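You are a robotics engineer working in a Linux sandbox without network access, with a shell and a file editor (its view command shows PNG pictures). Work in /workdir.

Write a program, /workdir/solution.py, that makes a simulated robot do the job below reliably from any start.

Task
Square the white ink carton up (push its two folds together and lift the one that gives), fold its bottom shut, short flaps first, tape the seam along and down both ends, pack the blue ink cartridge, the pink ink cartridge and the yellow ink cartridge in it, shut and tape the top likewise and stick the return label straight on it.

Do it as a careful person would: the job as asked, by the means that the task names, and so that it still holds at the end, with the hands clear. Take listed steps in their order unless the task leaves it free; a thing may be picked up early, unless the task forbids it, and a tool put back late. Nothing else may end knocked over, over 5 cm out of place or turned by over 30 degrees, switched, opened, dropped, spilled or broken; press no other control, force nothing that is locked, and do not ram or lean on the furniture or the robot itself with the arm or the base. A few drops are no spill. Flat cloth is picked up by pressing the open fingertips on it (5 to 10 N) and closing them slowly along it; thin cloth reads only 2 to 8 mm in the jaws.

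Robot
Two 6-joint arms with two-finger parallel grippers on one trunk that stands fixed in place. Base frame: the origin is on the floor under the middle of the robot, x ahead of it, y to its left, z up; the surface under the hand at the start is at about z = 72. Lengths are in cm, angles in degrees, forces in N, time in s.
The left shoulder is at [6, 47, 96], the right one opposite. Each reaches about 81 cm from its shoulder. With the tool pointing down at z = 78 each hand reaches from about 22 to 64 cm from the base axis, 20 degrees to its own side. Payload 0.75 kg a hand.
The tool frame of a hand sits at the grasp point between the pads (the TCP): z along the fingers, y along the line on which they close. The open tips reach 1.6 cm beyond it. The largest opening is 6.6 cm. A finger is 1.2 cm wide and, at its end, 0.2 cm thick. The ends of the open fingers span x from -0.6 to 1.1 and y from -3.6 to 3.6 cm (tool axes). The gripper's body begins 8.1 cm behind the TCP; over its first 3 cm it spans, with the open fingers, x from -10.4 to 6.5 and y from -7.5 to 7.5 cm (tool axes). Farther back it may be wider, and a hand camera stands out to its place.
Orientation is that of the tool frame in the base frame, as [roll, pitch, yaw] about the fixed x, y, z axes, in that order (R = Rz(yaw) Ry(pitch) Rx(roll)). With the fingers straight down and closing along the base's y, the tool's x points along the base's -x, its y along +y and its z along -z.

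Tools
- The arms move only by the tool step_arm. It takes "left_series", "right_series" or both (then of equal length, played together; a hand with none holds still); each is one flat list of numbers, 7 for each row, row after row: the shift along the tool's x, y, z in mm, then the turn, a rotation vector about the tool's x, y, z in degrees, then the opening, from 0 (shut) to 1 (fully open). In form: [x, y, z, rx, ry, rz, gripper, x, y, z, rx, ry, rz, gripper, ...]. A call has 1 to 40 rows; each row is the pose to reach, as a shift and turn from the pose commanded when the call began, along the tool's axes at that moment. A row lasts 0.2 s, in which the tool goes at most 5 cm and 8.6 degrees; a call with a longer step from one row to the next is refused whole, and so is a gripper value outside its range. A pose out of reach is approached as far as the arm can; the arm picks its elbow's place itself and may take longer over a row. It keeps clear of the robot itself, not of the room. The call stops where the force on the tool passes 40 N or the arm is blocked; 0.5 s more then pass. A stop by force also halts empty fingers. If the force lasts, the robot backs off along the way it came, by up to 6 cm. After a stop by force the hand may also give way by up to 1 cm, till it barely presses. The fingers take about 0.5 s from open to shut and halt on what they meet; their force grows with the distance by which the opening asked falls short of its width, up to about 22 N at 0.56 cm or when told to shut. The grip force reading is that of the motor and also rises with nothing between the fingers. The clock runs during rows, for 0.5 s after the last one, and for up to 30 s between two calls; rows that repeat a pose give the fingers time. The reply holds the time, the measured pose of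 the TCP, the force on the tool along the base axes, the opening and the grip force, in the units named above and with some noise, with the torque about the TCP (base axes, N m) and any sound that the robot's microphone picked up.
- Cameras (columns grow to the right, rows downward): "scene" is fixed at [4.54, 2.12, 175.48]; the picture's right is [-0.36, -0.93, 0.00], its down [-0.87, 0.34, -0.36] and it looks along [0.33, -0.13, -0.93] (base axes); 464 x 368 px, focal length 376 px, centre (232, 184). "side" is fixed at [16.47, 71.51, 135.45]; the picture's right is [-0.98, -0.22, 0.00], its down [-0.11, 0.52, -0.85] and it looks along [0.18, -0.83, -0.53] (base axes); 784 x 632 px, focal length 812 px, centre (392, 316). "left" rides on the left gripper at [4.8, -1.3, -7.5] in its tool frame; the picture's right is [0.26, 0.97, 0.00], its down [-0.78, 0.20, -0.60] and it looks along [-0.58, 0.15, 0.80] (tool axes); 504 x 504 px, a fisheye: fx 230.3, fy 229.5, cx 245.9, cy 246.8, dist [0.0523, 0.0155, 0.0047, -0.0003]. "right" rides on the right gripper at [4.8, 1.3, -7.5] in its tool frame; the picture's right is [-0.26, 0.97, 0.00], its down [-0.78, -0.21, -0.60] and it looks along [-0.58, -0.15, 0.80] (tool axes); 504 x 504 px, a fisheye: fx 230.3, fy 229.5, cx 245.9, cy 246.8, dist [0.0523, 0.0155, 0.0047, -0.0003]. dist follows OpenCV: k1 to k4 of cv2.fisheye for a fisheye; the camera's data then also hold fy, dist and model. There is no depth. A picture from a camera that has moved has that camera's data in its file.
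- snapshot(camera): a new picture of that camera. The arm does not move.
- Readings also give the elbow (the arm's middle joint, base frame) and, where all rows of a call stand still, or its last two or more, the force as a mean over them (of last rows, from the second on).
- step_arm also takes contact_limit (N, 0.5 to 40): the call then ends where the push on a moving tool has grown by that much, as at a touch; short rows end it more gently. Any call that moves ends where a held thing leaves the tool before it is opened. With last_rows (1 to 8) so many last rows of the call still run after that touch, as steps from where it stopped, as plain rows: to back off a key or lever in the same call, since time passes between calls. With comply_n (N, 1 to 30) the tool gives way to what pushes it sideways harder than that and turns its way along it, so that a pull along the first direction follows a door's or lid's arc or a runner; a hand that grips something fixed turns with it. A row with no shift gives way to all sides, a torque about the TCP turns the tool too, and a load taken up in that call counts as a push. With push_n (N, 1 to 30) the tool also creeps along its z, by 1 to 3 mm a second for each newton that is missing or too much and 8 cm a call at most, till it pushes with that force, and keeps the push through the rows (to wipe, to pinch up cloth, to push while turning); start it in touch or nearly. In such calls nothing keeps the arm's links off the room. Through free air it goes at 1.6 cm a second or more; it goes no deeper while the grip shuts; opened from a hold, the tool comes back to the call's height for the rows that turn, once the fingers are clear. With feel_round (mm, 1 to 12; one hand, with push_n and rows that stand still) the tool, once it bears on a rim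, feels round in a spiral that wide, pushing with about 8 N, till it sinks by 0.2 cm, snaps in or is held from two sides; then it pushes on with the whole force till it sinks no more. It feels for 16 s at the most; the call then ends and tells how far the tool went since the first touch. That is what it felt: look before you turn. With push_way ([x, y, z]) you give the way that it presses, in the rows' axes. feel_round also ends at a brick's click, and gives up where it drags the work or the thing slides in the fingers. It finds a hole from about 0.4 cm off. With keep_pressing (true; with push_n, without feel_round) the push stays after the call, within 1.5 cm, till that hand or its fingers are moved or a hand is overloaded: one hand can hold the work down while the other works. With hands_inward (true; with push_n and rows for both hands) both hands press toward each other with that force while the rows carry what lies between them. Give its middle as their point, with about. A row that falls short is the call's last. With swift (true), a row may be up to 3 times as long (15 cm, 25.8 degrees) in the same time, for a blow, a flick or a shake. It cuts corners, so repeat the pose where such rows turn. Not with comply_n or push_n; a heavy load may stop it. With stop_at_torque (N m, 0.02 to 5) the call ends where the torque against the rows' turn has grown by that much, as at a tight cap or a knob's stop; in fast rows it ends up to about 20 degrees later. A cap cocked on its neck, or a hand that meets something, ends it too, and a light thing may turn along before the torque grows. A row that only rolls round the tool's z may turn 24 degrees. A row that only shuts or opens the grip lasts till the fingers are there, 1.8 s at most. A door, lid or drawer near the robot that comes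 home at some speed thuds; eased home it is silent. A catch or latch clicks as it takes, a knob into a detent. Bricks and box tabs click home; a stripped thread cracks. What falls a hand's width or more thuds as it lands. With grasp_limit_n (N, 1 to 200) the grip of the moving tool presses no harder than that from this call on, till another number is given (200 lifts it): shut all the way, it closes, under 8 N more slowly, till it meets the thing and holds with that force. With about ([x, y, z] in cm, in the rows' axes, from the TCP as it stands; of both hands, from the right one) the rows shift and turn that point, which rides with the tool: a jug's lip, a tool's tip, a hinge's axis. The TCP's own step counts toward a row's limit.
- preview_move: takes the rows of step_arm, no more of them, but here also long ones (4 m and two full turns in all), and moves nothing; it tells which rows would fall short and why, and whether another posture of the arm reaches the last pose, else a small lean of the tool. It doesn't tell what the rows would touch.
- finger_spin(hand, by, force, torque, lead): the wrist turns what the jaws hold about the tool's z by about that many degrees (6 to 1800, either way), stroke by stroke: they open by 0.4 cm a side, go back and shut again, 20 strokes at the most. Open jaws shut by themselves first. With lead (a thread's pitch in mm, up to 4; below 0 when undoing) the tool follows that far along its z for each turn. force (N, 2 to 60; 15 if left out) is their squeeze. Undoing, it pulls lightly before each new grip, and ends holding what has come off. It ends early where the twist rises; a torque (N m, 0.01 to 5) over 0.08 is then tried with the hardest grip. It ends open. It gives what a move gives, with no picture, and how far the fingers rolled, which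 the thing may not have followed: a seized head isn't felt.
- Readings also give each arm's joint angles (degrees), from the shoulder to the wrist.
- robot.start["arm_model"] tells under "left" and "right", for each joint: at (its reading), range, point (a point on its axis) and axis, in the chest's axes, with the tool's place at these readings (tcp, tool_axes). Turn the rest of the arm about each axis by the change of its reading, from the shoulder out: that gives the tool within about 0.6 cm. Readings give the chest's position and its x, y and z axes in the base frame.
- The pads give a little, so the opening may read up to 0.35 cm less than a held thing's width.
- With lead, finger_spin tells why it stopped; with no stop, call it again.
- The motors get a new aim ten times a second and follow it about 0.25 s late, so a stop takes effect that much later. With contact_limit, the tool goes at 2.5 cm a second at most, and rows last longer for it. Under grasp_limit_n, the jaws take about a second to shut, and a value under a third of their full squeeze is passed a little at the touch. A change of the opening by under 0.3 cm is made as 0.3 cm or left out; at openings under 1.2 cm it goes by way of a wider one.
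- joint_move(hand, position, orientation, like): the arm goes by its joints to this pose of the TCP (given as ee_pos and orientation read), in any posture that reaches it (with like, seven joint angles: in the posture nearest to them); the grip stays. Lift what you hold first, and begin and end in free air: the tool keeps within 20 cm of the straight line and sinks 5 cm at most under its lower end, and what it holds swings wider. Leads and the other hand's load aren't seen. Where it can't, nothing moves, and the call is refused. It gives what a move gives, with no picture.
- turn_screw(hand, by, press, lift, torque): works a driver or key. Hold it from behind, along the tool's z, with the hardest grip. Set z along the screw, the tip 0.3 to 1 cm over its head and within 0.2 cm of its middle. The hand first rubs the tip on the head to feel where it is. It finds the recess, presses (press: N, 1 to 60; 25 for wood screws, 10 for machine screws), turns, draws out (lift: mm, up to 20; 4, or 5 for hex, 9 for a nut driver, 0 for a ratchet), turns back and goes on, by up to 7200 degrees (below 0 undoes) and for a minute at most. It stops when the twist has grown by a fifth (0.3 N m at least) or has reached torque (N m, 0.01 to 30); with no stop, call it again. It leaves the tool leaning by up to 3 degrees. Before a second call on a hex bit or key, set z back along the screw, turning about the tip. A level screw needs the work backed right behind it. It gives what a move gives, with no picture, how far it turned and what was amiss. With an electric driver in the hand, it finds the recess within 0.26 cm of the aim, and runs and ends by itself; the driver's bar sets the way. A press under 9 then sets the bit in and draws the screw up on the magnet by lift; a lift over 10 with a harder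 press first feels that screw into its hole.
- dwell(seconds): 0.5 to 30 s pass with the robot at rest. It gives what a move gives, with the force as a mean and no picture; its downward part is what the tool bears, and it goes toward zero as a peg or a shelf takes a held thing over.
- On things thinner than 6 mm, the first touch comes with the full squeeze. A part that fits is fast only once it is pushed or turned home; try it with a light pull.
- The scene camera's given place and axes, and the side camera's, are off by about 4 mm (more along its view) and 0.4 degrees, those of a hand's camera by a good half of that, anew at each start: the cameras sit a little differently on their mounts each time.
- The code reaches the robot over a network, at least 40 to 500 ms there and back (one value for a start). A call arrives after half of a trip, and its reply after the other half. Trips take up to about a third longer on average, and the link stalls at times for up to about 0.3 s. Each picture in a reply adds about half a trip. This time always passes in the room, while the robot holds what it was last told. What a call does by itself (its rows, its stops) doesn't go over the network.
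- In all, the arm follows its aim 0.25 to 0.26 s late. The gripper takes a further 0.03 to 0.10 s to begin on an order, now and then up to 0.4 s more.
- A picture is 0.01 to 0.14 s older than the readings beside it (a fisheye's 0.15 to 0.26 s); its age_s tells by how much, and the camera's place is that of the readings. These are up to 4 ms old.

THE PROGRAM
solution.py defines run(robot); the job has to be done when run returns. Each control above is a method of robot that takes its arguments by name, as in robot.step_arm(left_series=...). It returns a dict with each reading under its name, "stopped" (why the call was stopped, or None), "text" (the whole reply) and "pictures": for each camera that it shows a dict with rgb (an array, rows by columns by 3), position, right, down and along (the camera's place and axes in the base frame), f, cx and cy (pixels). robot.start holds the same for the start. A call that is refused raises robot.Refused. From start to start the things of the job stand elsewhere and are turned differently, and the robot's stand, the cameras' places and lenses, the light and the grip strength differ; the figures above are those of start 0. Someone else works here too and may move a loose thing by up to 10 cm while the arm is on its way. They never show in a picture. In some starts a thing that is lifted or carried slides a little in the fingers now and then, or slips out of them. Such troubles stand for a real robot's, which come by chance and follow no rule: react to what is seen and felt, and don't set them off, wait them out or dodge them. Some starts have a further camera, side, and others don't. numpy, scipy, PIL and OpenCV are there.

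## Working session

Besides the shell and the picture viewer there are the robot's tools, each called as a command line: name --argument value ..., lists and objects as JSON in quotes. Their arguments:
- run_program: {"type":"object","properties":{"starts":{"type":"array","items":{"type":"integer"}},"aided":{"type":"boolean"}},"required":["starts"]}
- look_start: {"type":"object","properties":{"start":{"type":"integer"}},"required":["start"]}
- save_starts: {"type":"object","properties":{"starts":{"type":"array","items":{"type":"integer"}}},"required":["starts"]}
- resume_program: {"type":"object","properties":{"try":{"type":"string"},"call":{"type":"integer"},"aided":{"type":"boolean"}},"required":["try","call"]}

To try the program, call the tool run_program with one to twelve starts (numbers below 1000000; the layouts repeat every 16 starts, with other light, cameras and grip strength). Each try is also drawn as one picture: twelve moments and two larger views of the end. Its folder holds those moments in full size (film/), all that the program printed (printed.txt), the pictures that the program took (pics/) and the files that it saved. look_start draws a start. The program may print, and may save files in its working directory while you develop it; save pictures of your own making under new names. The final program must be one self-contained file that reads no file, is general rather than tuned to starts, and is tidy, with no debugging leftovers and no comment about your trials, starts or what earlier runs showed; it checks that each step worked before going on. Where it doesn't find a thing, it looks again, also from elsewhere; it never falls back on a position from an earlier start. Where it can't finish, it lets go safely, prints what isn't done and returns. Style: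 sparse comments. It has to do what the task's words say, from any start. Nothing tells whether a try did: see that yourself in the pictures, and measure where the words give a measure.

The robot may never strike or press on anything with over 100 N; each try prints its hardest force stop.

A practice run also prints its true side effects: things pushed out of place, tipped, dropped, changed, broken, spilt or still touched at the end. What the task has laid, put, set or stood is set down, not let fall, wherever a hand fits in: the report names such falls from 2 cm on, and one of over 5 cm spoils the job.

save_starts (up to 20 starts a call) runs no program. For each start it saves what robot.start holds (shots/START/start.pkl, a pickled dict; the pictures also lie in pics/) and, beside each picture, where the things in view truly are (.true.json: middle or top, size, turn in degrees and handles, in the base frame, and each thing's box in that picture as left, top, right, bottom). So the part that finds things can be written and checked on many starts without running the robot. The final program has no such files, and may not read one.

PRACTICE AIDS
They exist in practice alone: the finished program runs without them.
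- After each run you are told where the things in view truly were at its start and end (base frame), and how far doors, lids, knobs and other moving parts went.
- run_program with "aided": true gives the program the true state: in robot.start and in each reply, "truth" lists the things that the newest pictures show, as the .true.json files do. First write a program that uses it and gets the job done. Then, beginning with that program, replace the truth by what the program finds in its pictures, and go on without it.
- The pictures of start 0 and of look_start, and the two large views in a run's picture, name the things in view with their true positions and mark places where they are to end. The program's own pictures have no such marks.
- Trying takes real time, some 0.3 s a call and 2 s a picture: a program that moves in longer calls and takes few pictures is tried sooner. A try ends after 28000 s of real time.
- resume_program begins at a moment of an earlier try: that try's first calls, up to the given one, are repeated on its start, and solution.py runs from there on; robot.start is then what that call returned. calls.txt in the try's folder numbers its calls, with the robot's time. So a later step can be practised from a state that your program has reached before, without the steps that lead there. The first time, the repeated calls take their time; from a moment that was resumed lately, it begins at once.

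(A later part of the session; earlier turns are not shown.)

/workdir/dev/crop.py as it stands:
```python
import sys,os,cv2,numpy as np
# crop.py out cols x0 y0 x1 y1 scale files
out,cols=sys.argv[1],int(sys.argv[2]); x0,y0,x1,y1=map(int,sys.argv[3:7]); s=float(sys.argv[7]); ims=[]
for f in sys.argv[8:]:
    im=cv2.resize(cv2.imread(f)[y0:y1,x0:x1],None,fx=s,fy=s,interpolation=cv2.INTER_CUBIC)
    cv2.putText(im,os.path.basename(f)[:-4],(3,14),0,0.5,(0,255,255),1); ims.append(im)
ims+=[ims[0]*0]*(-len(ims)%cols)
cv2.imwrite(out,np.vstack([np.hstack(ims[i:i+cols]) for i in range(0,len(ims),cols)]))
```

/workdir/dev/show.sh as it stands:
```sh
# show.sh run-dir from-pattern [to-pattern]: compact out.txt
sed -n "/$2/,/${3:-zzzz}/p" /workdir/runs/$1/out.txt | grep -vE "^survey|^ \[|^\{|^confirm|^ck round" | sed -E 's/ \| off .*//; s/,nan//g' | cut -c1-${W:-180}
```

```bash
cd /workdir; W=175 bash dev/show.sh 078_start0 "#### 2" "taped"
```

```text
#### 2 fold its bottom shut
find q0.91 carton 41.0,-7.8,68.5,97.2,0,0,0,-0 err 0.1,0.0,-0.5,0.9,0
  choose carry [ 0.  -3.  24.   0.  59.5] 1.3
  choose carry [  0.    0.    0.  180.   59.5] 0.3
106carried l 29.9,52.0,107.9 lag -0.0,0.0,0.2 F 1,0,-0 | r 34.3,-12.1,95.8 lag 0.2,0.2,0.5 F 4,5,1 |  C=[34.0, -12.1, 86.3]/-52/93 fb=-2 LW=88
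find q0.90 carton 40.6,-7.5,128.9,85.2,0,0,0,-0 err 0.4,-0.5,-0.1,-4.8,0,-0
  choose pinch [  0  16 180] 0.8
  choose pinch [0 8 0] 0.3
115pinched l 33.6,1.5,93.8 lag 0.0,-0.4,0.1 F 1,-2,-0 | r 47.7,-16.0,94.0 lag -0.1,-0.2,-0.1 F 1,2,0 |  C=[34.7, -11.8, 84.7]/-50/90 bt=1 LW=88
  choose fingertip [300  13 270] 0.4
120half l 35.1,-0.9,94.9 lag 0.4,-0.3,-0.7 F -8,11,-1 | r 48.1,-16.6,94.0 lag -0.5,0.4,-0.1 F 3,-2,-0 |  C=[35.2, -12.6, 84.7]/-49/90 lb=22 LW=88 rb=2
121folded l 36.7,-2.7,89.5 lag 0.0,-0.0,-0.8 F -3,4,1 | r 47.8,-16.2,94.0 lag -0.2,-0.0,-0.1 F 2,-0,-0 |  C=[34.9, -12.1, 84.7]/-50/90 bt=1 lb=92 LW=88 rb=1
  choose crease [100   8   2] 1.5
127creased l 32.3,-0.4,85.9 lag 0.1,-0.1,0.8 F -1,0,0 | r 47.7,-16.0,94.1 lag -0.1,-0.2,-0.2 F -1,1,0 |  C=[34.8, -11.9, 84.7]/-50/90 bt=1 lb=162 LW=89
  choose fingertip [120  13 120] 0.9
135half l 32.7,-1.0,88.1 lag 0.1,-0.0,0.3 F -2,2,-2 | r 46.7,-14.6,94.8 lag -0.9,0.7,-0.6 F 4,-1,2 |  C=[34.9, -11.9, 85.2]/-49/91 bt=1 lb=131 LW=90 rb=24
136folded l 32.7,-1.0,88.1 lag 0.1,-0.0,0.3 F -2,1,-1 | r 44.7,-11.9,89.1 lag -0.2,-0.5,-0.4 F 1,2,3 |  C=[35.0, -11.9, 85.0]/-48/90 lb=131 LW=90 rb=98
  choose crease [90  8  2] 0.6
  !! 142 ['stopped in row 3 (left hand): the held thing left the tool; the commanded pose is now the measured one']
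143creased l 32.7,-1.1,88.2 lag 0.0,0.1,0.2 F 4,-3,2 | r 48.7,-14.2,86.6 lag 0.2,-0.4,0.1 F 0,3,0 |  C=[35.1, -12.1, 84.7]/-49/90 bt=1 lb=120 LW=90 rb=152
148sprung l 32.6,-0.9,98.4 lag 0.1,-0.1,0.5 F -3,5,-4 | r 48.4,-14.1,99.1 lag 0.1,0.0,-0.2 F 0,-0,0 |  C=[34.9, -11.8, 84.6]/-49/90 ft=1 lb=97 LW=88 rb=91
find q0.91 carton 41.0,-7.0,131.7,86.9,95,0,95,-0 err 0.3,-0.2,0.7,-3.1,-0
  choose pinch [  0   0 180] 1.0
155pinched l 29.9,51.7,108.3 lag -0.0,0.3,-0.2 F 1,-0,0 | r 35.4,-12.0,94.5 lag -0.2,-0.1,-0.2 F -0,2,-1 |  C=[35.1, -11.6, 84.7]/-48/90 ft=1 lb=97 LW=88 rb=91
  choose fingertip [270  50 270] 0.8
158half l 46.4,-2.6,95.4 lag -1.6,-1.0,-0.6 F 8,1,2 | r 35.3,-12.1,94.5 lag -0.1,-0.1,-0.2 F -2,-3,2 |  C=[34.9, -11.7, 84.6]/-48/89 bb=13 bt=1 fb=3 ft=1 lb=97 LW=87 rb=91
159folded l 43.7,-5.1,91.1 lag -0.7,-0.1,-1.1 F 6,-1,4 | r 35.3,-12.1,94.5 lag -0.0,-0.0,-0.2 F -2,-1,1 |  C=[34.8, -11.8, 84.6]/-48/90 bb=77 bt=2 fb=3 ft=2 lb=97 LW=87 rb=91
162pressed l 43.7,-5.0,90.9 lag -0.7,-0.2,-0.9 F 2,-2,7 | r 35.3,-12.1,94.5 lag -0.0,-0.0,-0.2 F -2,0,0 |  C=[34.8, -11.8, 84.6]/-48/90 bb=80 bt=2 fb=2 ft=1 lb=97 LW=88 rb=91
  choose fingertip [ 90  22 330] 0.2
167half l 43.4,-5.0,90.3 lag -0.4,-0.2,-0.4 F 1,1,5 | r 37.1,-10.7,95.1 lag 0.1,0.4,-0.4 F -4,-4,-1 |  C=[36.0, -10.6, 85.3]/-48/93 bb=89 bt=10 fb=7 lb=97 LW=88 rb=91
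168folded l 43.4,-5.0,90.1 lag -0.4,-0.2,-0.1 F 2,2,6 | r 39.2,-9.0,89.8 lag -0.2,0.2,-0.1 F 1,-1,0 |  C=[39.6, -8.3, 84.7]/-45/90 bb=85 bt=2 fb=7 lb=97 LW=87 rb=91
172shut l 44.0,-4.3,100.1 lag 0.1,0.1,0.2 F -1,1,-1 | r 37.8,-10.1,99.7 lag -0.0,0.3,0.6 F -2,-1,-3 |  C=[39.8, -8.2, 84.6]/-44/90 bb=50 bt=2 fb=1 lb=97 LW=87 rb=91
find q0.91 carton 45.5,-3.0,136.5,86.6,93,52,91,0 err 0.4,-0.3,0.5,-3.4
  choose carry [  0.    3.  -24.  180.   -8.5] 1.0
  choose carry [ 1.   0.   0.   0.  -8.5] 0.6
181carried l 29.7,51.8,108.3 lag 0.1,0.3,-0.2 F -0,0,-0 | r 33.9,-10.5,96.1 lag -0.2,-0.3,0.2 F -0,-1,-2 |  C=[33.7, -10.8, 86.6]/-52/93 bb=50 bt=1 fb=-2 lb=97 LW=87 rb=91
find q0.94 carton 40.3,-6.3,127.9,86.8,93,49,91,0 err 0.3,-0.4,-0.1,-3.2,1
  choose pinch [  0   0 180] 1.0
190pinched l 29.7,51.8,108.3 lag 0.1,0.3,-0.2 F -1,-0,1 | r 34.3,-11.0,94.4 lag -0.1,-0.0,-0.1 F 2,2,1 |  C=[34.0, -10.6, 84.6]/-52/90 bb=50 bt=1 lb=97 LW=87 rb=91
  choose fingertip [270  40 270] 0.9
193half l 44.3,-2.9,94.5 lag 0.0,-0.2,0.3 F 0,1,-2 | r 34.3,-11.0,94.4 lag -0.1,-0.0,-0.1 F 1,2,1 |  C=[34.0, -10.6, 84.6]/-52/90 bb=50 bt=1 lb=97 LW=87 rb=91
194folded l 42.4,-4.7,90.5 lag 0.0,0.0,-0.5 F 2,-1,3 | r 34.3,-11.0,94.4 lag -0.1,0.0,-0.1 F 0,2,1 |  C=[34.0, -10.6, 84.6]/-52/90 bb=85 bt=1 lb=97 LW=87 rb=91
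197pressed l 42.2,-4.4,90.0 lag 0.2,-0.2,-0.0 F 4,-4,6 | r 34.3,-11.0,94.4 lag -0.1,0.0,-0.1 F 0,2,-1 |  C=[34.0, -10.6, 84.6]/-52/90 bb=90 bt=1 lb=97 LW=89 rb=91
  choose fingertip [ 60  31 300] 0.3
202half l 43.1,-3.8,89.9 lag -0.7,-0.9,0.1 F 4,2,8 | r 36.0,-9.2,94.8 lag 0.3,-0.1,-0.1 F -5,-5,1 |  C=[34.8, -9.9, 84.7]/-52/90 bb=90 bt=9 fb=18 ft=-1 lb=97 LW=88 rb=91
203folded l 42.5,-4.2,90.0 lag -0.1,-0.4,0.0 F 1,-1,7 | r 38.1,-7.4,90.2 lag 0.0,-0.5,-0.5 F -1,2,4 |  C=[34.2, -10.3, 84.6]/-52/90 bb=90 bt=4 fb=89 ft=4 lb=97 LW=88 rb=91
207shut l 43.6,-3.6,99.8 lag 0.0,-0.1,0.5 F -4,2,-3 | r 36.9,-8.7,99.4 lag 0.0,-0.2,0.9 F -1,-1,-3 |  C=[34.3, -10.3, 84.6]/-52/90 bb=53 bt=2 fb=51 ft=2 lb=97 LW=89 rb=91
find q0.93 carton 40.6,-5.7,128.2,87.6,88,61,92,52 err 0.3,-0.2,0.2,-2.4
ck after 2 211 t 526 real 798
#### 3 tape its bottom
find q0.93 carton 40.6,-5.7,128.2,87.6,88,61,92,52 err 0.3,-0.2,0.2,-2.4
  bare 0.8324349
  choose steer [-1.  1. 40.  0.] 0.6
217steered l 38.3,2.2,86.7 lag -0.1,-0.1,0.2 F -3,5,-1 | r 45.8,-20.2,86.8 lag 0.1,0.1,0.1 F 2,-2,-1 |  C=[37.0, -14.8, 84.7]/-38/90 bb=53 bt=1 fb=51 ft=1 lb=97 LW=87 rb=91
find q0.93 carton 42.2,-8.9,142.4,85.7,95,53,92,52 err 0.4,-0.2,0.4,-4.3,0
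  bare 0.6653207
224held l 38.4,-6.3,90.3 lag -0.2,0.4,-0.2 F 1,0,12 | r 29.5,-52.3,107.4 lag 0.4,0.3,0.6 F 1,0,-0 |  C=[37.1, -14.7, 84.6]/-38/90 bb=90 bt=2 fb=90 lb=97 LW=87 rb=91
  choose gun_path [-10   0] 2.3
hold [-18.58  -0.   -47.2    0.57  -0.11   0.22] 2.19
ck gun 232 t 590 real 897
  roller seen [-0.15  0.05] 0.23977526
  -13.7,-4.0,-15.0 p[0, 0] seen -13.7,-0.1,-3.8 -15  0.5 true -13.8,-0.1,-4.0 -15  1.7 lead -0.0,0.1,-0.1 dr -48 []
  -12.5,-4.0,-15.0 p[6, 0] seen -12.3,0.0,-4.2 -14  0.8 true -12.3,-0.1,-4.4 -14  1.7 lead -0.0,0.1,0.1 dr -48 []
  -12.5,-4.0,-15.0 p[8, 0] seen -12.4,0.2,-4.5 -13  1.5 true -12.6,-0.1,-4.7 -12  1.9 lead -0.0,-0.1,0.5 dr -47 []
  -12.5,-4.0,-15.0 p[10, 0] seen -12.4,0.3,-3.9 -11  2.3 true -12.5,0.0,-4.2 -11  3.1 lead -0.0,-0.3,0.4 dr -47 ['rip']
  -12.5,-0.8,-15.0 p[11, 2] seen -12.5,1.4,-0.3 -10  5.5 true -12.5,0.4,-0.4 -10  5.0 lead -0.0,-1.4,0.0 dr -43 ['rip']
  -12.5,-0.8,-15.0 p[11, 2] seen -12.6,1.1,-1.2 -10  4.9 true -12.4,-0.3,-1.4 -10  3.6 lead -0.0,-2.3,0.4 dr -41 ['rip', 'rip']
  -12.5,-0.8,-15.0 p[11, 2] seen -12.6,0.6,-0.9 -10  3.7 true -12.6,-0.7,-0.9 -10  2.8 lead -0.0,-2.5,0.4 dr -40 ['rip', 'rip']
  -12.7,2.0,-12.0 p[0, 0] seen -14.8,0.5,1.6  -6  1.7 true -14.8,-0.5,1.6  -6  0.9 lead 1.6,-2.5,0.7 dr -40 []
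  -12.7,2.0,-12.0 p[0, 0] seen -12.9,0.2,1.8  -6  1.6 true -12.8,-0.8,1.9  -6  0.5 lead 1.8,-2.5,0.9 dr -40 []
  -10.6,2.0,-8.0 p[0, 0] seen -11.0,0.4,2.1  -2  1.7 true -10.9,-0.5,2.0  -2  1.1 lead 2.0,-2.5,0.8 dr -40 []
  -10.6,1.2,-8.0 p[2, -8] seen -9.6,0.7,1.2  -4  3.1 true -9.7,-0.0,1.2  -3  2.8 lead 1.3,-2.5,0.8 dr -39 ['rip']
  -10.6,1.2,-8.0 p[2, -8] seen -8.6,0.8,1.3  -9  4.1 true -8.5,0.8,1.3  -9  5.0 lead -0.3,-2.5,0.8 dr -38 ['rip', 'rip']
  -10.6,1.2,-8.0 p[2, -8] seen -10.1,0.9,1.3  -9  2.5 true -10.2,0.8,1.2  -9  3.3 lead -0.7,-2.5,0.8 dr -38 ['rip', 'rip']
  -8.0,1.2,-4.4 p[2, -8] seen -8.1,1.0,1.3  -6  3.1 true -8.2,1.1,1.2  -5  4.2 lead -0.6,-2.5,0.8 dr -38 ['rip', 'rip']
  -8.0,1.2,-4.4 p[2, -8] seen -7.8,1.1,1.2  -6  2.4 true -7.8,1.1,1.2  -6  3.2 lead -0.8,-2.5,0.8 dr -37 ['rip', 'rip']
  -8.0,1.2,-4.4 p[2, -8] seen -7.8,1.1,1.2  -6  2.4 true -7.8,1.1,1.1  -6  3.2 lead -0.9,-2.5,0.8 dr -38 ['rip', 'rip']
  -5.3,1.2,0.4 p[2, -8] seen -5.4,1.1,1.2  -1  2.7 true -5.5,1.2,1.2  -1  3.9 lead -0.8,-2.5,0.8 dr -37 ['rip']
  -5.3,1.2,0.4 p[2, -8] seen -5.3,1.0,1.2  -1  2.2 true -5.3,1.1,1.2  -1  3.4 lead -0.8,-2.5,0.8 dr -38 ['rip']
  -5.3,1.2,0.4 p[2, -8] seen -5.3,1.0,1.2  -1  2.1 true -5.2,1.4,1.3  -1  4.4 lead -0.8,-2.5,0.8 dr -38 ['rip']
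  -2.7,1.2,5.1 p[2, -8] seen -2.6,1.1,1.3   3  2.8 true -2.6,1.4,1.2   4  4.4 lead -1.0,-2.5,0.8 dr -37 []
  -2.7,1.2,5.1 p[2, -8] seen -2.6,1.1,1.2   3  2.7 true -2.6,1.4,1.2   4  4.4 lead -1.1,-2.5,0.8 dr -37 []
  -2.7,1.2,5.1 p[2, -8] seen -2.7,1.1,1.2   3  2.3 true -2.6,1.4,1.2   3  3.9 lead -1.1,-2.5,0.8 dr -37 []
  -0.1,1.2,9.8 p[2, -8] seen -0.5,1.1,1.2   8  2.4 true -0.4,1.3,1.2   9  3.6 lead -0.8,-2.5,0.8 dr -37 []
  -0.1,1.2,9.8 p[2, -8] seen -0.2,1.1,1.2   8  2.3 true -0.1,1.2,1.2   9  3.6 lead -0.7,-2.5,0.8 dr -37 []
  -0.1,1.2,9.8 p[2, -8] seen -0.1,1.1,1.2   9  2.2 true -0.0,1.3,1.2   9  3.6 lead -0.7,-2.5,0.8 dr -37 []
  2.5,1.2,14.5 p[2, -10] seen 2.6,1.3,1.2  13  2.2 true 2.8,1.8,1.2  13  4.2 lead -0.7,-2.5,0.8 dr -37 []
  2.5,1.2,14.5 p[2, -10] seen 2.6,1.3,1.2  13  2.1 true 2.7,1.7,1.2  13  4.2 lead -0.8,-2.5,0.8 dr -37 []
  2.5,1.2,14.5 p[2, -10] seen 2.6,1.3,1.2  13  2.3 true 2.7,1.7,1.2  13  4.2 lead -0.9,-2.5,0.8 dr -37 []
  5.2,1.2,19.3 p[2, -12] seen 4.1,1.7,1.3  20  4.3 true 4.1,1.7,1.2  21  5.1 lead -0.0,-2.5,0.8 dr -35 ['snap']
  5.2,1.2,19.3 p[2, -12] seen 4.9,1.7,1.2  21  2.0 true 4.9,1.7,1.2  21  2.9 lead 0.2,-2.5,0.8 dr -35 ['snap']
  5.2,1.2,19.3 p[2, -12] seen 4.9,1.6,1.2  21  1.9 true 5.0,1.9,1.2  21  3.4 lead 0.4,-2.5,0.8 dr -36 ['snap']
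  7.8,1.2,24.0 p[2, -12] seen 7.3,1.8,1.2  28  2.8 true 7.2,2.0,1.2  28  4.3 lead 0.8,-2.5,0.8 dr -35 ['snap']
  7.8,1.2,24.0 p[2, -12] seen 7.4,1.9,1.2  28  2.6 true 7.4,2.1,1.2  29  3.9 lead 1.0,-2.5,0.8 dr -35 ['snap']
  7.8,1.2,24.0 p[2, -12] seen 8.1,1.9,1.2  28  2.6 true 8.0,2.0,1.1  28  3.8 lead 0.8,-2.5,0.8 dr -34 ['snap']
  10.4,1.2,28.0 p[2, -12] seen 10.4,2.6,1.2  32  4.4 true 10.2,2.2,1.2  33  4.2 lead 0.8,-2.5,0.8 dr -33 ['snap']
  10.4,1.2,28.0 p[2, -12] seen 10.8,3.0,1.1  31  3.5 true 10.2,2.2,1.2  33  2.5 lead 0.5,-2.5,0.8 dr -31 ['snap']
  10.4,1.2,28.0 p[2, -12] seen 10.5,2.6,1.2  31  1.3 true 10.2,2.4,1.1  32  1.9 lead 0.4,-2.5,0.8 dr -32 ['snap']
  13.1,1.0,56.0 p[0, 0] seen 12.9,1.2,1.9  57 -2.9 true 13.1,1.7,1.8  57 -0.8 lead 0.6,-2.5,0.1 dr -36 ['snap']
  13.1,1.0,56.0 p[0, 0] seen 13.0,1.0,1.1  57 -3.1 true 13.2,1.5,1.0  57 -0.8 lead 0.7,-2.5,0.0 dr -36 ['snap']
  13.1,1.0,56.0 p[0, 0] seen 13.1,1.1,1.0  57 -2.8 true 13.2,1.3,0.9  57 -1.6 lead 0.7,-2.5,0.0 dr -36 ['snap']
  13.4,-1.9,56.0 p[0, 0] seen 13.4,1.0,-1.8  57 -2.8 true 13.6,1.3,-2.0  57 -1.3 lead 0.7,-2.5,-0.1 dr -36 ['snap']
  13.4,-1.9,56.0 p[0, 0] seen 13.5,1.0,-1.8  57 -2.7 true 13.6,1.3,-2.0  57 -1.3 lead 0.6,-2.5,-0.1 dr -36 ['snap']
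  13.4,-1.9,56.0 p[0, 0] seen 13.4,1.1,-2.0  57 -2.5 true 13.5,1.4,-2.1  57 -1.3 lead 0.7,-2.5,-0.1 dr -35 ['snap']
  12.5,-1.9,56.0 p[-6, 0] seen 12.9,1.3,-3.1  52 -1.0 true 13.1,1.9,-3.3  52  0.7 lead 0.7,-2.5,0.9 dr -34 ['snap']
  12.5,-1.9,56.0 p[-6, 0] seen 12.9,1.2,-2.6  53 -1.0 true 13.1,2.1,-2.7  52  1.5 lead 0.7,-2.5,1.5 dr -35 ['snap']
  12.5,-1.9,56.0 p[-6, 0] seen 12.9,1.3,-2.0  52 -0.6 true 12.9,2.4,-2.0  53  2.0 lead 0.7,-2.5,1.6 dr -34 ['snap']
  12.5,-1.9,56.0 p[-8, 0] seen 12.9,1.3,-1.9  52 -0.6 true 13.0,2.2,-1.9  52  1.5 lead 0.7,-2.5,1.6 dr -35 ['snap']
  12.5,-1.9,56.0 p[-8, 0] seen 12.9,1.3,-1.8  52 -0.7 true 13.2,2.2,-2.0  51  1.9 lead 0.7,-2.5,1.5 dr -35 ['snap']
  12.5,-1.9,56.0 p[-8, 0] seen 12.9,1.2,-1.9  51 -0.6 true 13.2,2.2,-2.0  51  1.8 lead 0.7,-2.5,1.5 dr -35 ['snap']
  12.5,-1.9,56.0 p[-10, 0] seen 12.9,1.2,-1.8  51 -0.7 true 13.2,2.5,-2.1  51  2.6 lead 0.7,-2.5,1.4 dr -35 ['snap']
  12.5,-1.9,56.0 p[-10, 0] seen 12.9,1.2,-1.8  51 -0.9 true 13.1,2.5,-1.9  51  2.7 lead 0.7,-2.5,1.4 dr -35 ['snap']
  12.5,-1.9,56.0 p[-10, 0] seen 13.0,1.3,-1.9  51 -0.3 true 13.1,2.5,-1.9  51  2.7 lead 0.7,-2.5,1.4 dr -34 ['snap']
  12.5,-1.9,56.0 p[-12, 0] seen 13.0,1.2,-1.9  51 -0.3 true 13.0,2.4,-1.9  51  2.7 lead 0.7,-2.5,1.4 dr -34 ['snap']
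  12.5,-1.9,56.0 p[-12, 0] seen 13.0,1.3,-2.0  50 -0.0 true 13.2,2.4,-2.0  51  2.7 lead 0.7,-2.5,1.4 dr -34 ['snap']
  12.5,-1.9,56.0 p[-12, 0] seen 13.0,1.3,-2.0  50  0.1 true 13.2,2.5,-2.0  50  3.0 lead 0.7,-2.5,1.5 dr -34 ['snap']
  12.5,-5.1,56.0 p[-13, -2] seen 13.1,1.3,-5.7  49  0.4 true 13.3,3.0,-5.8  49  4.7 lead 0.7,-2.5,2.0 dr -34 ['snap']
  12.5,-5.1,56.0 p[-13, -2] seen 13.1,1.6,-5.7  48  1.1 true 5.6,3.6,7.2  69  5.4 lead 0.7,-2.5,2.5 dr -33 ['snap']
  12.5,-5.1,56.0 p[-13, -2] seen 13.2,1.8,-5.6  47  1.8 true 5.4,3.7,7.2  69  5.8 lead 0.7,-2.5,2.5 dr -33 ['snap']
356leg l 42.5,-2.2,90.0 lag -0.1,0.2,0.1 F 0,-2,14 | r 23.7,6.5,99.4 lag -1.7,0.7,0.6 F -4,4,-6 |  C=[37.2, -14.7, 84.6]/-38/90 bb=90 bt=2 fb=90 lb=97 LW=88 rb=91
  12.5,-5.1,42.0 p[-6, 0] seen 13.6,1.5,-4.4  36  0.8 true 13.7,3.0,-4.3  36  4.2 lead 0.7,-2.5,1.9 dr -33 ['snap']
  12.5,-5.1,42.0 p[-6, 0] seen 13.6,1.2,-4.5  35  0.0 true 13.7,3.0,-4.4  36  4.6 lead 0.7,-2.5,1.5 dr -33 ['snap']
  12.5,-5.1,42.0 p[-6, 0] seen 13.4,1.1,-5.0  36 -0.1 true 13.7,2.8,-5.0  36  4.1 lead 0.7,-2.5,1.3 dr -33 ['snap']
366taped l 42.6,-2.2,98.6 lag -0.2,0.2,0.3 F 4,-3,0 | r 21.9,7.0,112.8 lag 0.4,-0.1,0.2 F -0,2,-4 |  C=[37.1, -14.4, 84.6]/-37/90 bb=90 bt=2 fb=90 lb=97 LW=88 rb=91
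```

```bash
cd /workdir; cat dev/see.py; W=175 bash dev/show.sh 078_start9 "#### 3"; grep -E "pressed|half|folded|shut " runs/078_start2/out.txt | tail -7 | cut -c1-175
```

```text
def ramp(values, low, high):
    return np.clip((values - low) / (high - low), 0, 1).astype(np.float32)


def corners(box):
    frame, half = box
    return apply(frame, half * list(itertools.product((-1, 1), repeat=3)))


def disc(x, y, radius, *heights):
    return np.array([[x + radius * cos(a), y + radius * sin(a), z] for a in range(0, 360, 12) for z in heights])


def outline(camera, solids):
    """Points on the joint outline of convex solids, and points just ahead of them, as weights on all their corners."""
    points, total = np.vstack(solids), sum(map(len, solids))
    view = apply(inverse(camera.T), points)
    flat, pixels = (1000 * view[:, :2] / view[:, 2:]).astype(np.float32), camera.project(points)
    firsts = np.cumsum([0, *map(len, solids)])
    hulls = [first + cv2.convexHull(flat[first:last], returnPoints=False).ravel() for first, last in zip(firsts, firsts[1:])]
    here, ahead = [], []
    for rim in hulls:
        for i, j in zip(rim, np.roll(rim, -1)):
            count = round(np.linalg.norm(pixels[i] - pixels[j]) / 2.5)
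            a, b = np.eye(1, total, i)[0], np.eye(1, total, j)[0]
            for t in (np.arange(count) + 0.5) / max(count, 1):
                p = (a + t * (b - a)) @ view
                if all(other is rim or cv2.pointPolygonTest(flat[other], tuple(1000 * p[:2] / p[2]), True) < -1 for other in hulls):
                    here.append(a + t * (b - a))
                    ahead.append(a + (t + 0.01) * (b - a))
    return np.array(here), np.array(ahead)


def fit_outline(camera, likeness, solids, start, spread, searches=(6, 3, 2, 2)):
    """Adjusts the numbers that place some solids till these cover what is bright; gives also the share of outline found."""
    x = start = np.asarray(start, float)
    for search in searches:
        here, ahead = outline(camera, solids(x))
        seen = lambda weights, x: camera.project(weights @ np.vstack(solids(x)))
        pixels = seen(here, x)
        normals = (seen(ahead, x) - pixels) @ [[0, -1], [1, 0]]
        normals /= np.linalg.norm(normals, axis=1, keepdims=True)
        steps = np.arange(-search - 1.5, search + 1.6, 0.25)
        across = (pixels[:, None] + steps[:, None] * normals[:, None]).astype(np.float32)
        profiles = cv2.remap(likeness, across[..., 0], across[..., 1], cv2.INTER_LINEAR, borderValue=math.nan)
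        drops = np.nan_to_num(sum(profiles[:, k:k - 12] - profiles[:, 12 - k:len(steps) - k] for k in range(5)) / 5)
        best = (drops * (1 - 0.25 * (steps[6:-6] / search)**2)).argmax(1)
        weights = ramp(drops.max(1), 0.15, 0.5)
        targets = pixels + steps[6 + best, None] * normals
        errors = lambda x: ((seen(here, x) - targets) * normals).sum(1)
        x = least_squares(lambda x: np.r_[weights * errors(x), *[(x - start) / spread / 3] * 9], x, loss='cauchy', f_scale=search / 4, x_scale=spread, max_nfev=12).x
    return x, np.mean(weights * (np.abs(errors(x)) < 1.2))


def coolness(camera):
    """High for blue, zero for grey and low for wood and tape; unknown outside a fisheye's circle."""
    r, g, b = cv2.split(blur(camera.rgb.astype(np.float32), 0.7))
    ratio = (b - r) / (b + r + 15)
    if camera.dist is not None:
        ratio[np.hypot(*(np.indices(r.shape) - camera.centre[::-1, None, None])) > camera.bent(1.09) * camera.focal[1]] = math.nan
    return ratio


def rounded(box, radius):
    frame, half = box
    return np.vstack([corners((frame, half - radius * (1 - unit(way)))) for way in itertools.product((0, 1), repeat=3) if any(way)])


ROLLER = 1.2
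GUN_BLUE = [rounded(span([-29.4, 2.16, -1.4], [-16.35, 4.3, 1.5]), 0.4), disc(-10.54, 5.95, 3.67, 2.52)]
GUN_TAPE = np.vstack([disc(0, 0, ROLLER, -2.4, 2.4), disc(-10.54, 5.95, 5.35, -2.4, 2.4)])


def see_held_gun(rig):
    """The gun's frame, which lies in its roller, in the tool's; the handle turns, slides and twists between the pads."""
    camera, tool = rig.picture('right'), rig.right.at
    hold = lambda x: pose([0.35, x[1], 0.5], rot(Y, x[2]) @ rot(Z, x[3]) @ rot(X, x[4] + 180)) @ pose([-x[0], -3.25, 1.65])
    solids, likeness = lambda x: [apply(tool @ hold(x), part) for part in GUN_BLUE], coolness(camera)
    x, share = max((fit_outline(camera, likeness, solids, [-19.2, 0, droop, 0, -2.5], [0.5, 0.2, 10, 3, 1], (40, 25, 12, 6, 3, 2))
                    for droop in (-44, -34, -20)), key=lambda fit: fit[1])
    rig.fitted = np.r_[x, share]
    return hold(x)


def see_roller(rig, hold):
    """By how much the roller, hovering over the carton, lies off its reckoned place, in the gun's frame."""
    camera, gun = rig.picture('scene'), rig.right.at @ hold
    near = np.hypot(*(np.indices(camera.rgb.shape[:2]) - camera.project(gun[:3, 3])[::-1, None, None])) < 20
    likeness = np.where(near, ramp(-coolness(camera), 0.08, 0.3), math.nan)
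    x, share = fit_outline(camera, likeness, lambda x: [apply(gun, GUN_TAPE + [0, *x])], [0, 0], [1, 1], (7, 4, 2, 2))
    print('  roller seen', x, share)
    return np.array([0, *x])
#### 3 tape its bottom
find q0.92 carton 38.6,-6.7,128.2,87.8,87,54,94,57 err -0.5,-0.1,0.2,-2.2
  bare 0.87516147
  choose steer [-1.  1. 40.  0.] 0.6
193steered l 38.2,1.9,86.8 lag -0.1,0.1,0.1 F 2,-1,0 | r 45.9,-20.2,86.8 lag -0.0,0.2,0.1 F 0,-1,0 |  C=[37.6, -15.1, 84.7]/-37/90 bb=49 bt=1 fb=50 ft=1 lb=89 LW=87 rb=94
find q0.92 carton 41.8,-9.0,143.4,86.5,81,60,94,52 err -0.4,-0.1,0.4,-3.5,3
  bare 0.87742096
200held l 38.1,-6.2,90.4 lag -0.3,0.2,-0.3 F 3,-2,12 | r 29.9,-52.4,107.6 lag -0.0,0.4,0.4 F 1,-0,-0 |  C=[37.6, -15.1, 84.7]/-37/90 bb=88 bt=1 fb=87 ft=1 lb=90 LW=87 rb=94
  choose gun_path [10  0] 4.4 | r strain 3.4 q [   0.   39.   32.   -0.   55. -167.]..[   1.   49.   75.    0.   99. -167.] spare 1.0
hold [-19.06  -0.15 -48.73   0.59  -0.46   0.16] 2.18
ck gun 208 t 520 real 777
  !! 210 ['stopped in row 7 (right hand): the arm was blocked; the commanded pose is now the measured one']
Again: an arm did not get where it should.
find q0.96 carton 43.9,-11.2,142.0,109.9,90,90,90,90 err 1.7,-2.2,-1.0,19.9
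  bare 0.8091792
  choose steer [-1.  1. 60.  0.] 0.7
Again: the carton has moved.
find q0.95 carton 42.6,-10.0,140.9,96.7,90,90,90,90 err 0.4,-0.9,-2.1,6.7,37
  bare 0.88725007
  !! not found gun scene False -0.040977485
find q0.52 gun 45.0,-34.9,270.1
230held l 38.7,-7.0,90.3 lag -0.0,0.1,-0.1 F 3,-3,12 | r 29.9,-52.2,107.7 lag -0.1,0.1,0.4 F 0,-1,0 |  C=[37.6, -15.0, 84.6]/-38/90 bb=90 bt=2 fb=88 lb=90 LW=87 rb=94
  choose gun_path [ 2 30] 22.4 | r strain 0.5 carton@1 -4.8
  !! confirm gun not seen 0.00
Again: the gun has moved.
FAILED it does not work out
173shut l 43.4,-4.8,100.0 lag 0.2,0.1,0.2 F -3,3,-3 | r 37.3,-10.5,99.9 lag -0.0,0.1,0.4 F -0,-1,-1 |  C=[39.6, -9.1, 84.6]/-43/90 bb=52 bt=2 fb=2 lb=97 LW=87 rb=94
194half l 44.0,-3.2,95.0 lag 0.0,-0.1,-0.2 F 2,-1,0 | r 34.0,-11.1,94.4 lag -0.1,-0.1,-0.1 F 0,1,-0 |  C=[33.3, -10.6, 84.7]/-52/90 bb=52 bt=1 lb=97 LW=87 rb=94
195folded l 42.0,-4.8,90.7 lag 0.1,0.0,-0.7 F -1,0,2 | r 34.0,-11.1,94.4 lag -0.1,-0.1,-0.1 F -1,1,0 |  C=[33.3, -10.6, 84.6]/-52/90 bb=85 bt=1 lb=97 LW=87 rb=94
198pressed l 41.9,-4.7,90.4 lag 0.2,-0.1,-0.4 F -2,-1,4 | r 34.0,-11.1,94.4 lag -0.1,-0.1,-0.1 F 1,0,0 |  C=[33.3, -10.6, 84.6]/-52/90 bb=88 bt=1 lb=97 LW=88 rb=94
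203half l 42.6,-4.2,90.1 lag -0.5,-0.6,-0.2 F 1,4,8 | r 35.5,-9.5,95.0 lag 0.5,-0.1,-0.2 F -8,-7,0 |  C=[34.2, -9.8, 84.8]/-52/91 bb=90 bt=9 fb=13 lb=97 LW=88 rb=94
204folded l 42.1,-4.5,90.0 lag -0.0,-0.3,0.0 F 0,-1,4 | r 37.8,-7.9,89.7 lag 0.0,-0.2,0.0 F 0,-0,-1 |  C=[37.4, -7.2, 84.6]/-54/90 bb=81 bt=6 fb=1 lb=97 LW=88 rb=94
208shut l 43.1,-3.8,100.4 lag 0.2,-0.1,-0.1 F -2,2,-2 | r 36.4,-9.0,99.8 lag 0.2,-0.1,0.5 F -1,-1,-2 |  C=[37.4, -7.2, 84.6]/-54/90 bb=53 bt=5 fb=1 lb=97 LW=87 rb=94
```

```bash
cd /workdir; ls runs/078_start0/*.png | sed 's/.*\///' | grep -vE "^p[0-9]+_right" | awk -F'[a-z_]' '$1>220 && $1<400' | tr '\n' ' '; ls runs/078_start9/film; python3 dev/crop.py /tmp/a.png 3 200 130 620 520 1 runs/078_start0/224held_side.png runs/078_start0/356leg_side.png runs/078_start0/366taped_side.png
```

```text
224held_scene.png 224held_side.png 356leg_scene.png 356leg_side.png 366taped_scene.png 366taped_side.png 379held_scene.png 379held_side.png 00_0s.png
01_70s.png
02_106s.png
03_167s.png
04_259s.png
05_336s.png
06_377s.png
07_427s.png
08_484s.png
09_547s.png
10_567s.png
11_595s.png
```

View /tmp/a.png

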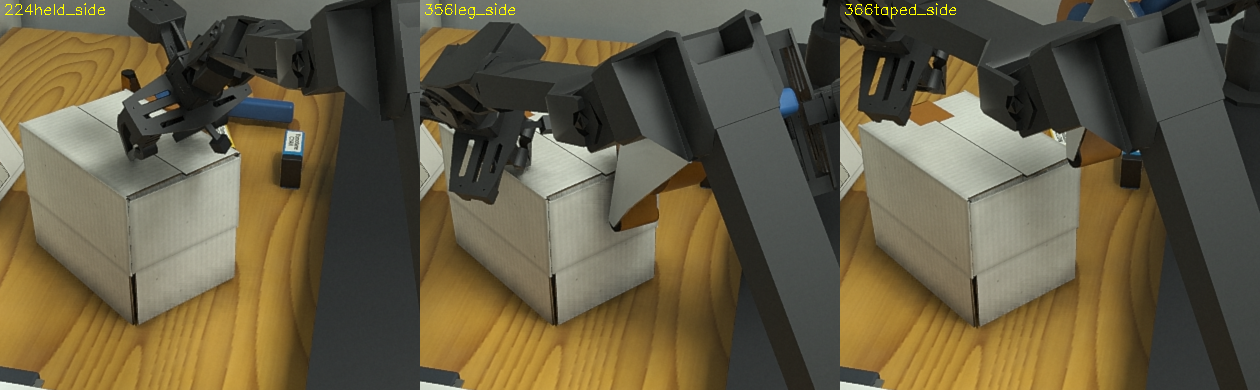

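```bash
cd /workdir; sed -n '/366taped/,$p' runs/078_start0/out.txt | grep -vE "^confirm|^ck" | awk '/ seen /{k=$1 $2 $3; if (k==last) next; last=k} {print}' | sed -E "s/, 'snap'|'snap', |'snap'//; s/ \| off.*//" | cut -c1-140 | head -64; grep -A22 "^#209" runs/078_start9/replies.txt | grep -E "^#|right_|stopped"; grep -A22 "^#210" runs/078_start9/replies.txt | grep -E "^#|right_|stopped"
```

```text
366taped l 42.6,-2.2,98.6 lag -0.2,0.2,0.3 F 4,-3,0 | r 21.9,7.0,112.8 lag 0.4,-0.1,0.2 F -0,2,-4 |  C=[37.1, -14.4, 84.6]/-37/90 bb=90 bt=2
  choose gun_path [-10   0] 2.4
find q0.93 carton 42.0,-8.5,143.1,87.7,90,90,90,90 err 0.3,-0.2,0.1,-2.3,nan,nan,nan,nan
  bare 0.78199404
379held l 38.0,-5.6,90.3 lag 0.0,0.1,-0.2 F 1,-0,12 | r 30.0,-52.5,107.7 lag -0.1,0.5,0.3 F 1,-0,1 |  C=[37.1, -14.4, 84.7]/-37/90 bb=90 bt=
  choose gun_path [-4  0] 1.4
hold [-18.6   -0.03 -47.99   0.73  -0.44   0.23] 2.19
  roller seen [-1.52  0.33] 0.24050634
  -13.7,-4.0,-15.0 p[0, 0] seen -13.5,-0.3,-3.8 -16  0.1 true -15.2,-0.7,-4.7 -14  1.2 lead -0.1,0.2,-0.1 dr -49 []
  -12.5,-4.0,-15.0 p[6, 0] seen -11.1,-0.4,-3.7 -17  0.3 true -12.6,-0.7,-4.5 -16  1.8 lead -0.1,0.6,-0.4 dr -49 []
  -12.5,-4.0,-15.0 p[8, 0] seen -11.0,-0.0,-4.1 -17  0.6 true -12.6,-0.6,-5.0 -16  1.4 lead -0.1,0.6,-0.3 dr -49 []
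  -12.5,-4.0,-15.0 p[10, 0] seen -11.0,0.2,-4.2 -16  0.9 true -12.7,-0.4,-5.2 -14  2.0 lead -0.1,0.5,-0.1 dr -49 []
  -12.5,-4.0,-15.0 p[12, 0] seen -11.1,-0.1,-4.4 -14  1.4 true -12.6,-0.7,-5.1 -13  2.2 lead -0.1,0.5,0.1 dr -48 []
  -12.5,-0.8,-15.0 p[13, 2] seen -11.3,0.4,-1.1 -12  1.7 true -12.7,-0.4,-1.6 -12  2.4 lead -0.1,0.2,0.4 dr -48 ['rip']
  -12.7,2.0,-12.0 p[0, 0] seen -13.8,0.4,1.4 -10  0.8 true -15.0,-0.2,1.0 -10  1.7 lead 0.7,-0.1,0.9 dr -48 []
  -10.6,2.0,-8.0 p[0, 0] seen -10.6,-0.2,2.0  -5  0.6 true -11.8,-0.8,1.7  -6  1.5 lead 0.8,-0.1,0.4 dr -48 []
  -10.6,1.2,-8.0 p[2, -8] seen -11.1,0.5,0.4  -5  1.6 true -12.4,-0.1,0.0  -5  2.5 lead 1.2,-0.5,0.4 dr -48 ['rip']
  -8.0,1.2,-4.4 p[2, -8] seen -11.2,0.7,-0.8   5  2.8 true -12.5,-0.2,-1.0   5  3.3 lead 2.5,-1.1,0.4 dr -48 ['rip']
  -5.3,1.2,0.4 p[2, -8] seen -11.3,1.7,0.1  20  3.3 true -12.1,-0.8,0.4  19  1.8 lead 2.5,-2.5,0.4 dr -40 ['rip']
  -2.7,1.2,5.1 p[2, -8] seen 1.2,2.0,1.3   1  7.0 true -0.1,1.2,1.2   2  7.3 lead -0.7,-2.5,0.4 dr -35 []
  -0.1,1.2,9.8 p[2, -8] seen -0.9,2.3,1.1   6  2.4 true -2.0,1.5,1.1   5  3.0 lead -1.7,-2.5,0.4 dr -35 []
  2.5,1.2,14.5 p[2, -10] seen 2.3,2.2,0.9  12  2.0 true 1.4,1.6,1.1  11  2.8 lead -1.2,-2.5,0.4 dr -35 []
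  5.2,1.2,19.3 p[2, -12] seen 3.5,2.5,0.7  22  3.6 true 2.4,1.8,1.2  21  3.8 lead 0.3,-2.5,0.4 dr -34 []
  7.8,1.2,24.0 p[2, -12] seen 7.4,2.7,0.6  28  3.3 true 6.5,2.2,1.1  28  4.0 lead 1.2,-2.5,0.4 dr -33 []
  10.4,1.2,28.0 p[2, -12] seen 9.8,2.9,0.5  34  2.7 true 8.9,2.2,1.1  34  3.0 lead 1.6,-2.5,0.4 dr -33 []
  13.1,1.0,56.0 p[0, 0] seen 13.9,1.6,1.2  56 -0.9 true 13.3,1.3,2.4  56 -0.7 lead 0.8,-2.5,0.2 dr -35 []
  13.4,-1.9,56.0 p[0, 0] seen 13.6,1.4,-1.7  56 -1.1 true 12.9,1.1,-0.6  56 -0.6 lead 0.4,-2.5,0.3 dr -35 []
  12.5,-1.9,56.0 p[-6, 0] seen 13.4,1.4,-1.8  52 -0.9 true 12.8,1.4,-0.7  52 -0.1 lead 0.4,-2.5,0.4 dr -34 []
  12.5,-1.9,56.0 p[-8, 0] seen 13.4,1.4,-1.8  52 -0.4 true 12.6,1.5,-0.7  52  0.3 lead 0.4,-2.5,0.2 dr -33 []
  12.5,-1.9,56.0 p[-10, 0] seen 13.5,1.5,-1.8  51 -0.3 true 12.8,1.5,-0.8  51  0.6 lead 0.4,-2.5,-0.0 dr -33 []
  12.5,-1.9,56.0 p[-12, 0] seen 13.4,1.5,-1.8  51 -0.1 true 12.7,1.5,-0.7  52  0.6 lead 0.4,-2.5,-0.2 dr -32 []
  12.5,-5.1,56.0 p[-13, -2] seen 13.8,3.4,-7.8  46  8.8 true 5.1,5.6,5.9  67 12.3 lead 0.4,-2.5,1.9 dr -26 []
505leg l 42.1,-1.6,90.0 lag 0.1,0.0,0.1 F 2,-2,13 | r 23.0,3.9,100.5 lag -1.7,0.7,0.5 F -4,5,-5 |  C=[37.6, -14.8, 84.6]/-37/90 bb=90 bt=1 f
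  12.5,-5.1,42.0 p[-6, 0] seen 17.4,7.8,-5.7  23  9.8 true 2.1,6.1,5.4  52  3.3 lead 0.4,-2.5,2.5 dr -12 []
515taped l 42.0,-1.5,98.4 lag 0.2,-0.1,0.5 F -2,0,-1 | r 19.9,1.5,113.9 lag 0.6,-0.4,-0.1 F 0,-1,-6 |  C=[37.4, -14.5, 84.6]/-36/90 bb=90 bt
  choose gun_path [-10   0] 2.3
find q0.94 carton 42.1,-8.3,144.0,89.4,90,90,90,90 err 0.1,0.0,0.0,-0.6,nan,nan,nan,nan
  bare 0.7666095
528held l 37.9,-5.5,90.3 lag 0.1,0.2,-0.2 F -1,0,15 | r 29.9,-52.3,108.2 lag -0.1,0.2,-0.1 F -0,1,-0 |  C=[37.4, -14.5, 84.6]/-36/90 bb=90 b
  choose gun_path [-6 10] 1.5
hold [-18.79  -0.01  -8.09  -1.34  -2.27   0.07] 2.19
  !! refused
  roller seen [-0.19  1.66] 0.084668726
  -13.7,-4.0,-15.0 p[0, 0] seen -13.6,-0.3,-4.1 -15 -0.1 true -12.7,-0.2,-3.5 -19  7.1 lead -0.1,0.3,0.1 dr -12 []
  -12.5,-4.0,-15.0 p[6, 0] seen -12.1,2.4,-3.7 -16  7.8 true -12.6,-0.2,-4.3 -14  6.7 lead -0.1,-1.6,-0.2 dr -5 []
  -12.5,-4.0,-15.0 p[8, 0] seen -11.3,1.0,-3.5 -17  5.8 true -12.5,-2.9,-4.3 -13  0.7 lead -0.1,-2.5,-0.4 dr -1 []
  -12.5,-4.0,-15.0 p[10, 0] seen -9.3,-4.1,-3.8 -22 -14.8 true -12.5,-2.1,-4.7 -12 -2.5 lead -0.1,1.8,0.1 dr -18 []
  -12.5,-4.0,-15.0 p[12, 0] seen -10.0,1.6,-4.8 -18 -7.8 true -12.4,0.4,-5.1 -11 -5.1 lead -0.1,0.7,0.8 dr -12 ['rip']
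  -12.5,-0.8,-15.0 p[13, 2] seen -8.3,-9.4,0.9 -25 -29.8 true -12.4,-3.7,-1.3 -11 -6.9 lead -0.1,2.5,-1.3 dr -30 ['rip']
  -12.7,2.0,-12.0 p[0, 0] seen -13.6,0.2,-0.3 -10 -17.6 true -12.2,1.5,0.4 -15 -8.0 lead 0.6,2.3,0.7 dr -18 []
  -10.6,2.0,-8.0 p[0, 0] seen -11.2,-1.0,1.9  -7 -20.5 true -9.5,1.2,2.4 -12 -7.9 lead 0.4,2.5,0.7 dr -21 []
  -10.6,1.2,-8.0 p[2, -8] seen -9.9,-0.9,0.8  -8 -20.9 true -8.1,1.7,1.3 -13 -7.3 lead 0.3,2.5,0.7 dr -22 []
  -8.0,1.2,-4.4 p[2, -8] seen -7.7,-0.8,0.8  -5 -20.4 true -5.9,1.9,1.3 -11 -6.4 lead -0.7,2.5,0.7 dr -22 []
  -5.3,1.2,0.4 p[2, -10] seen -6.0,-1.6,1.0   1 -23.5 true -3.7,2.3,1.3  -7 -6.1 lead -0.4,2.5,0.7 dr -25 []
  -2.7,1.2,5.1 p[2, -12] seen -2.1,-0.7,1.2   5 -21.1 true -0.2,3.2,1.2  -2 -3.6 lead -0.5,2.5,0.7 dr -22 []
  -0.1,1.2,9.8 p[2, -12] seen -0.8,-5.0,2.1  12 -33.5 true 3.5,4.4,1.1  -2  0.3 lead -0.0,2.5,0.7 dr -35 []
  2.5,1.2,14.5 p[2, -12] seen 2.6,-4.9,2.7  17 -34.3 true 6.7,5.0,1.2   3  1.5 lead -0.0,2.5,0.7 dr -36 []
  5.2,1.2,19.3 p[2, -12] seen 3.6,-3.6,3.1  27 -30.5 true 7.0,5.1,1.1  15  1.7 lead 1.0,2.5,0.7 dr -31 []
  7.8,1.2,24.0 p[2, -12] seen 9.4,3.8,1.3  28 -8.1 true 9.8,5.2,1.1  27  2.2 lead 1.2,-0.5,0.7 dr -9 []
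  10.4,1.2,28.0 p[2, -12] seen 16.4,-15.6,11.7   1 -83.5 true 9.7,9.1,0.9  24 14.7 lead -2.5,2.5,0.7 dr -86 []
  13.1,1.0,56.0 p[0, 0] seen 10.7,2.0,0.5  53 -13.1 true 11.8,8.0,1.2  53 11.1 lead -0.5,0.9,1.2 dr -13 []
  13.4,-1.9,56.0 p[0, 0] seen 11.5,0.1,-0.7  54 -18.9 true 12.7,8.3,-0.5  52 12.2 lead -1.0,2.4,0.8 dr -18 []
  12.5,-1.9,56.0 p[-6, 0] seen 11.0,4.1,-1.4  56 -6.2 true 13.2,8.5,-1.5  52 13.9 lead -0.5,-0.7,0.7 dr -6 []
  12.5,-1.9,56.0 p[-8, 0] seen 10.7,-1.3,-1.8  56 -17.7 true 13.3,8.2,-2.1  51 17.5 lead -0.5,2.1,0.7 dr -18 []
#210
right_ee_pos: [63.33, -39.87, 94.63]
right_orientation: [-174.9, 0.7, -43.2]
right_force: [-7.6, -1.0, -4.8]
right_ft_torque: [0.15, 0.11, -0.01]
right_opening: 2.18
right_grip_force: 18.6
right_joint angles: [5.7, 49.9, 0.0, 32.8, 3.9, 93.8, -130.7]
right_elbow: [32.69, -44.31, 110.7]
stopped in row 7 (right hand): the arm was blocked; the commanded pose is now the measured one
```

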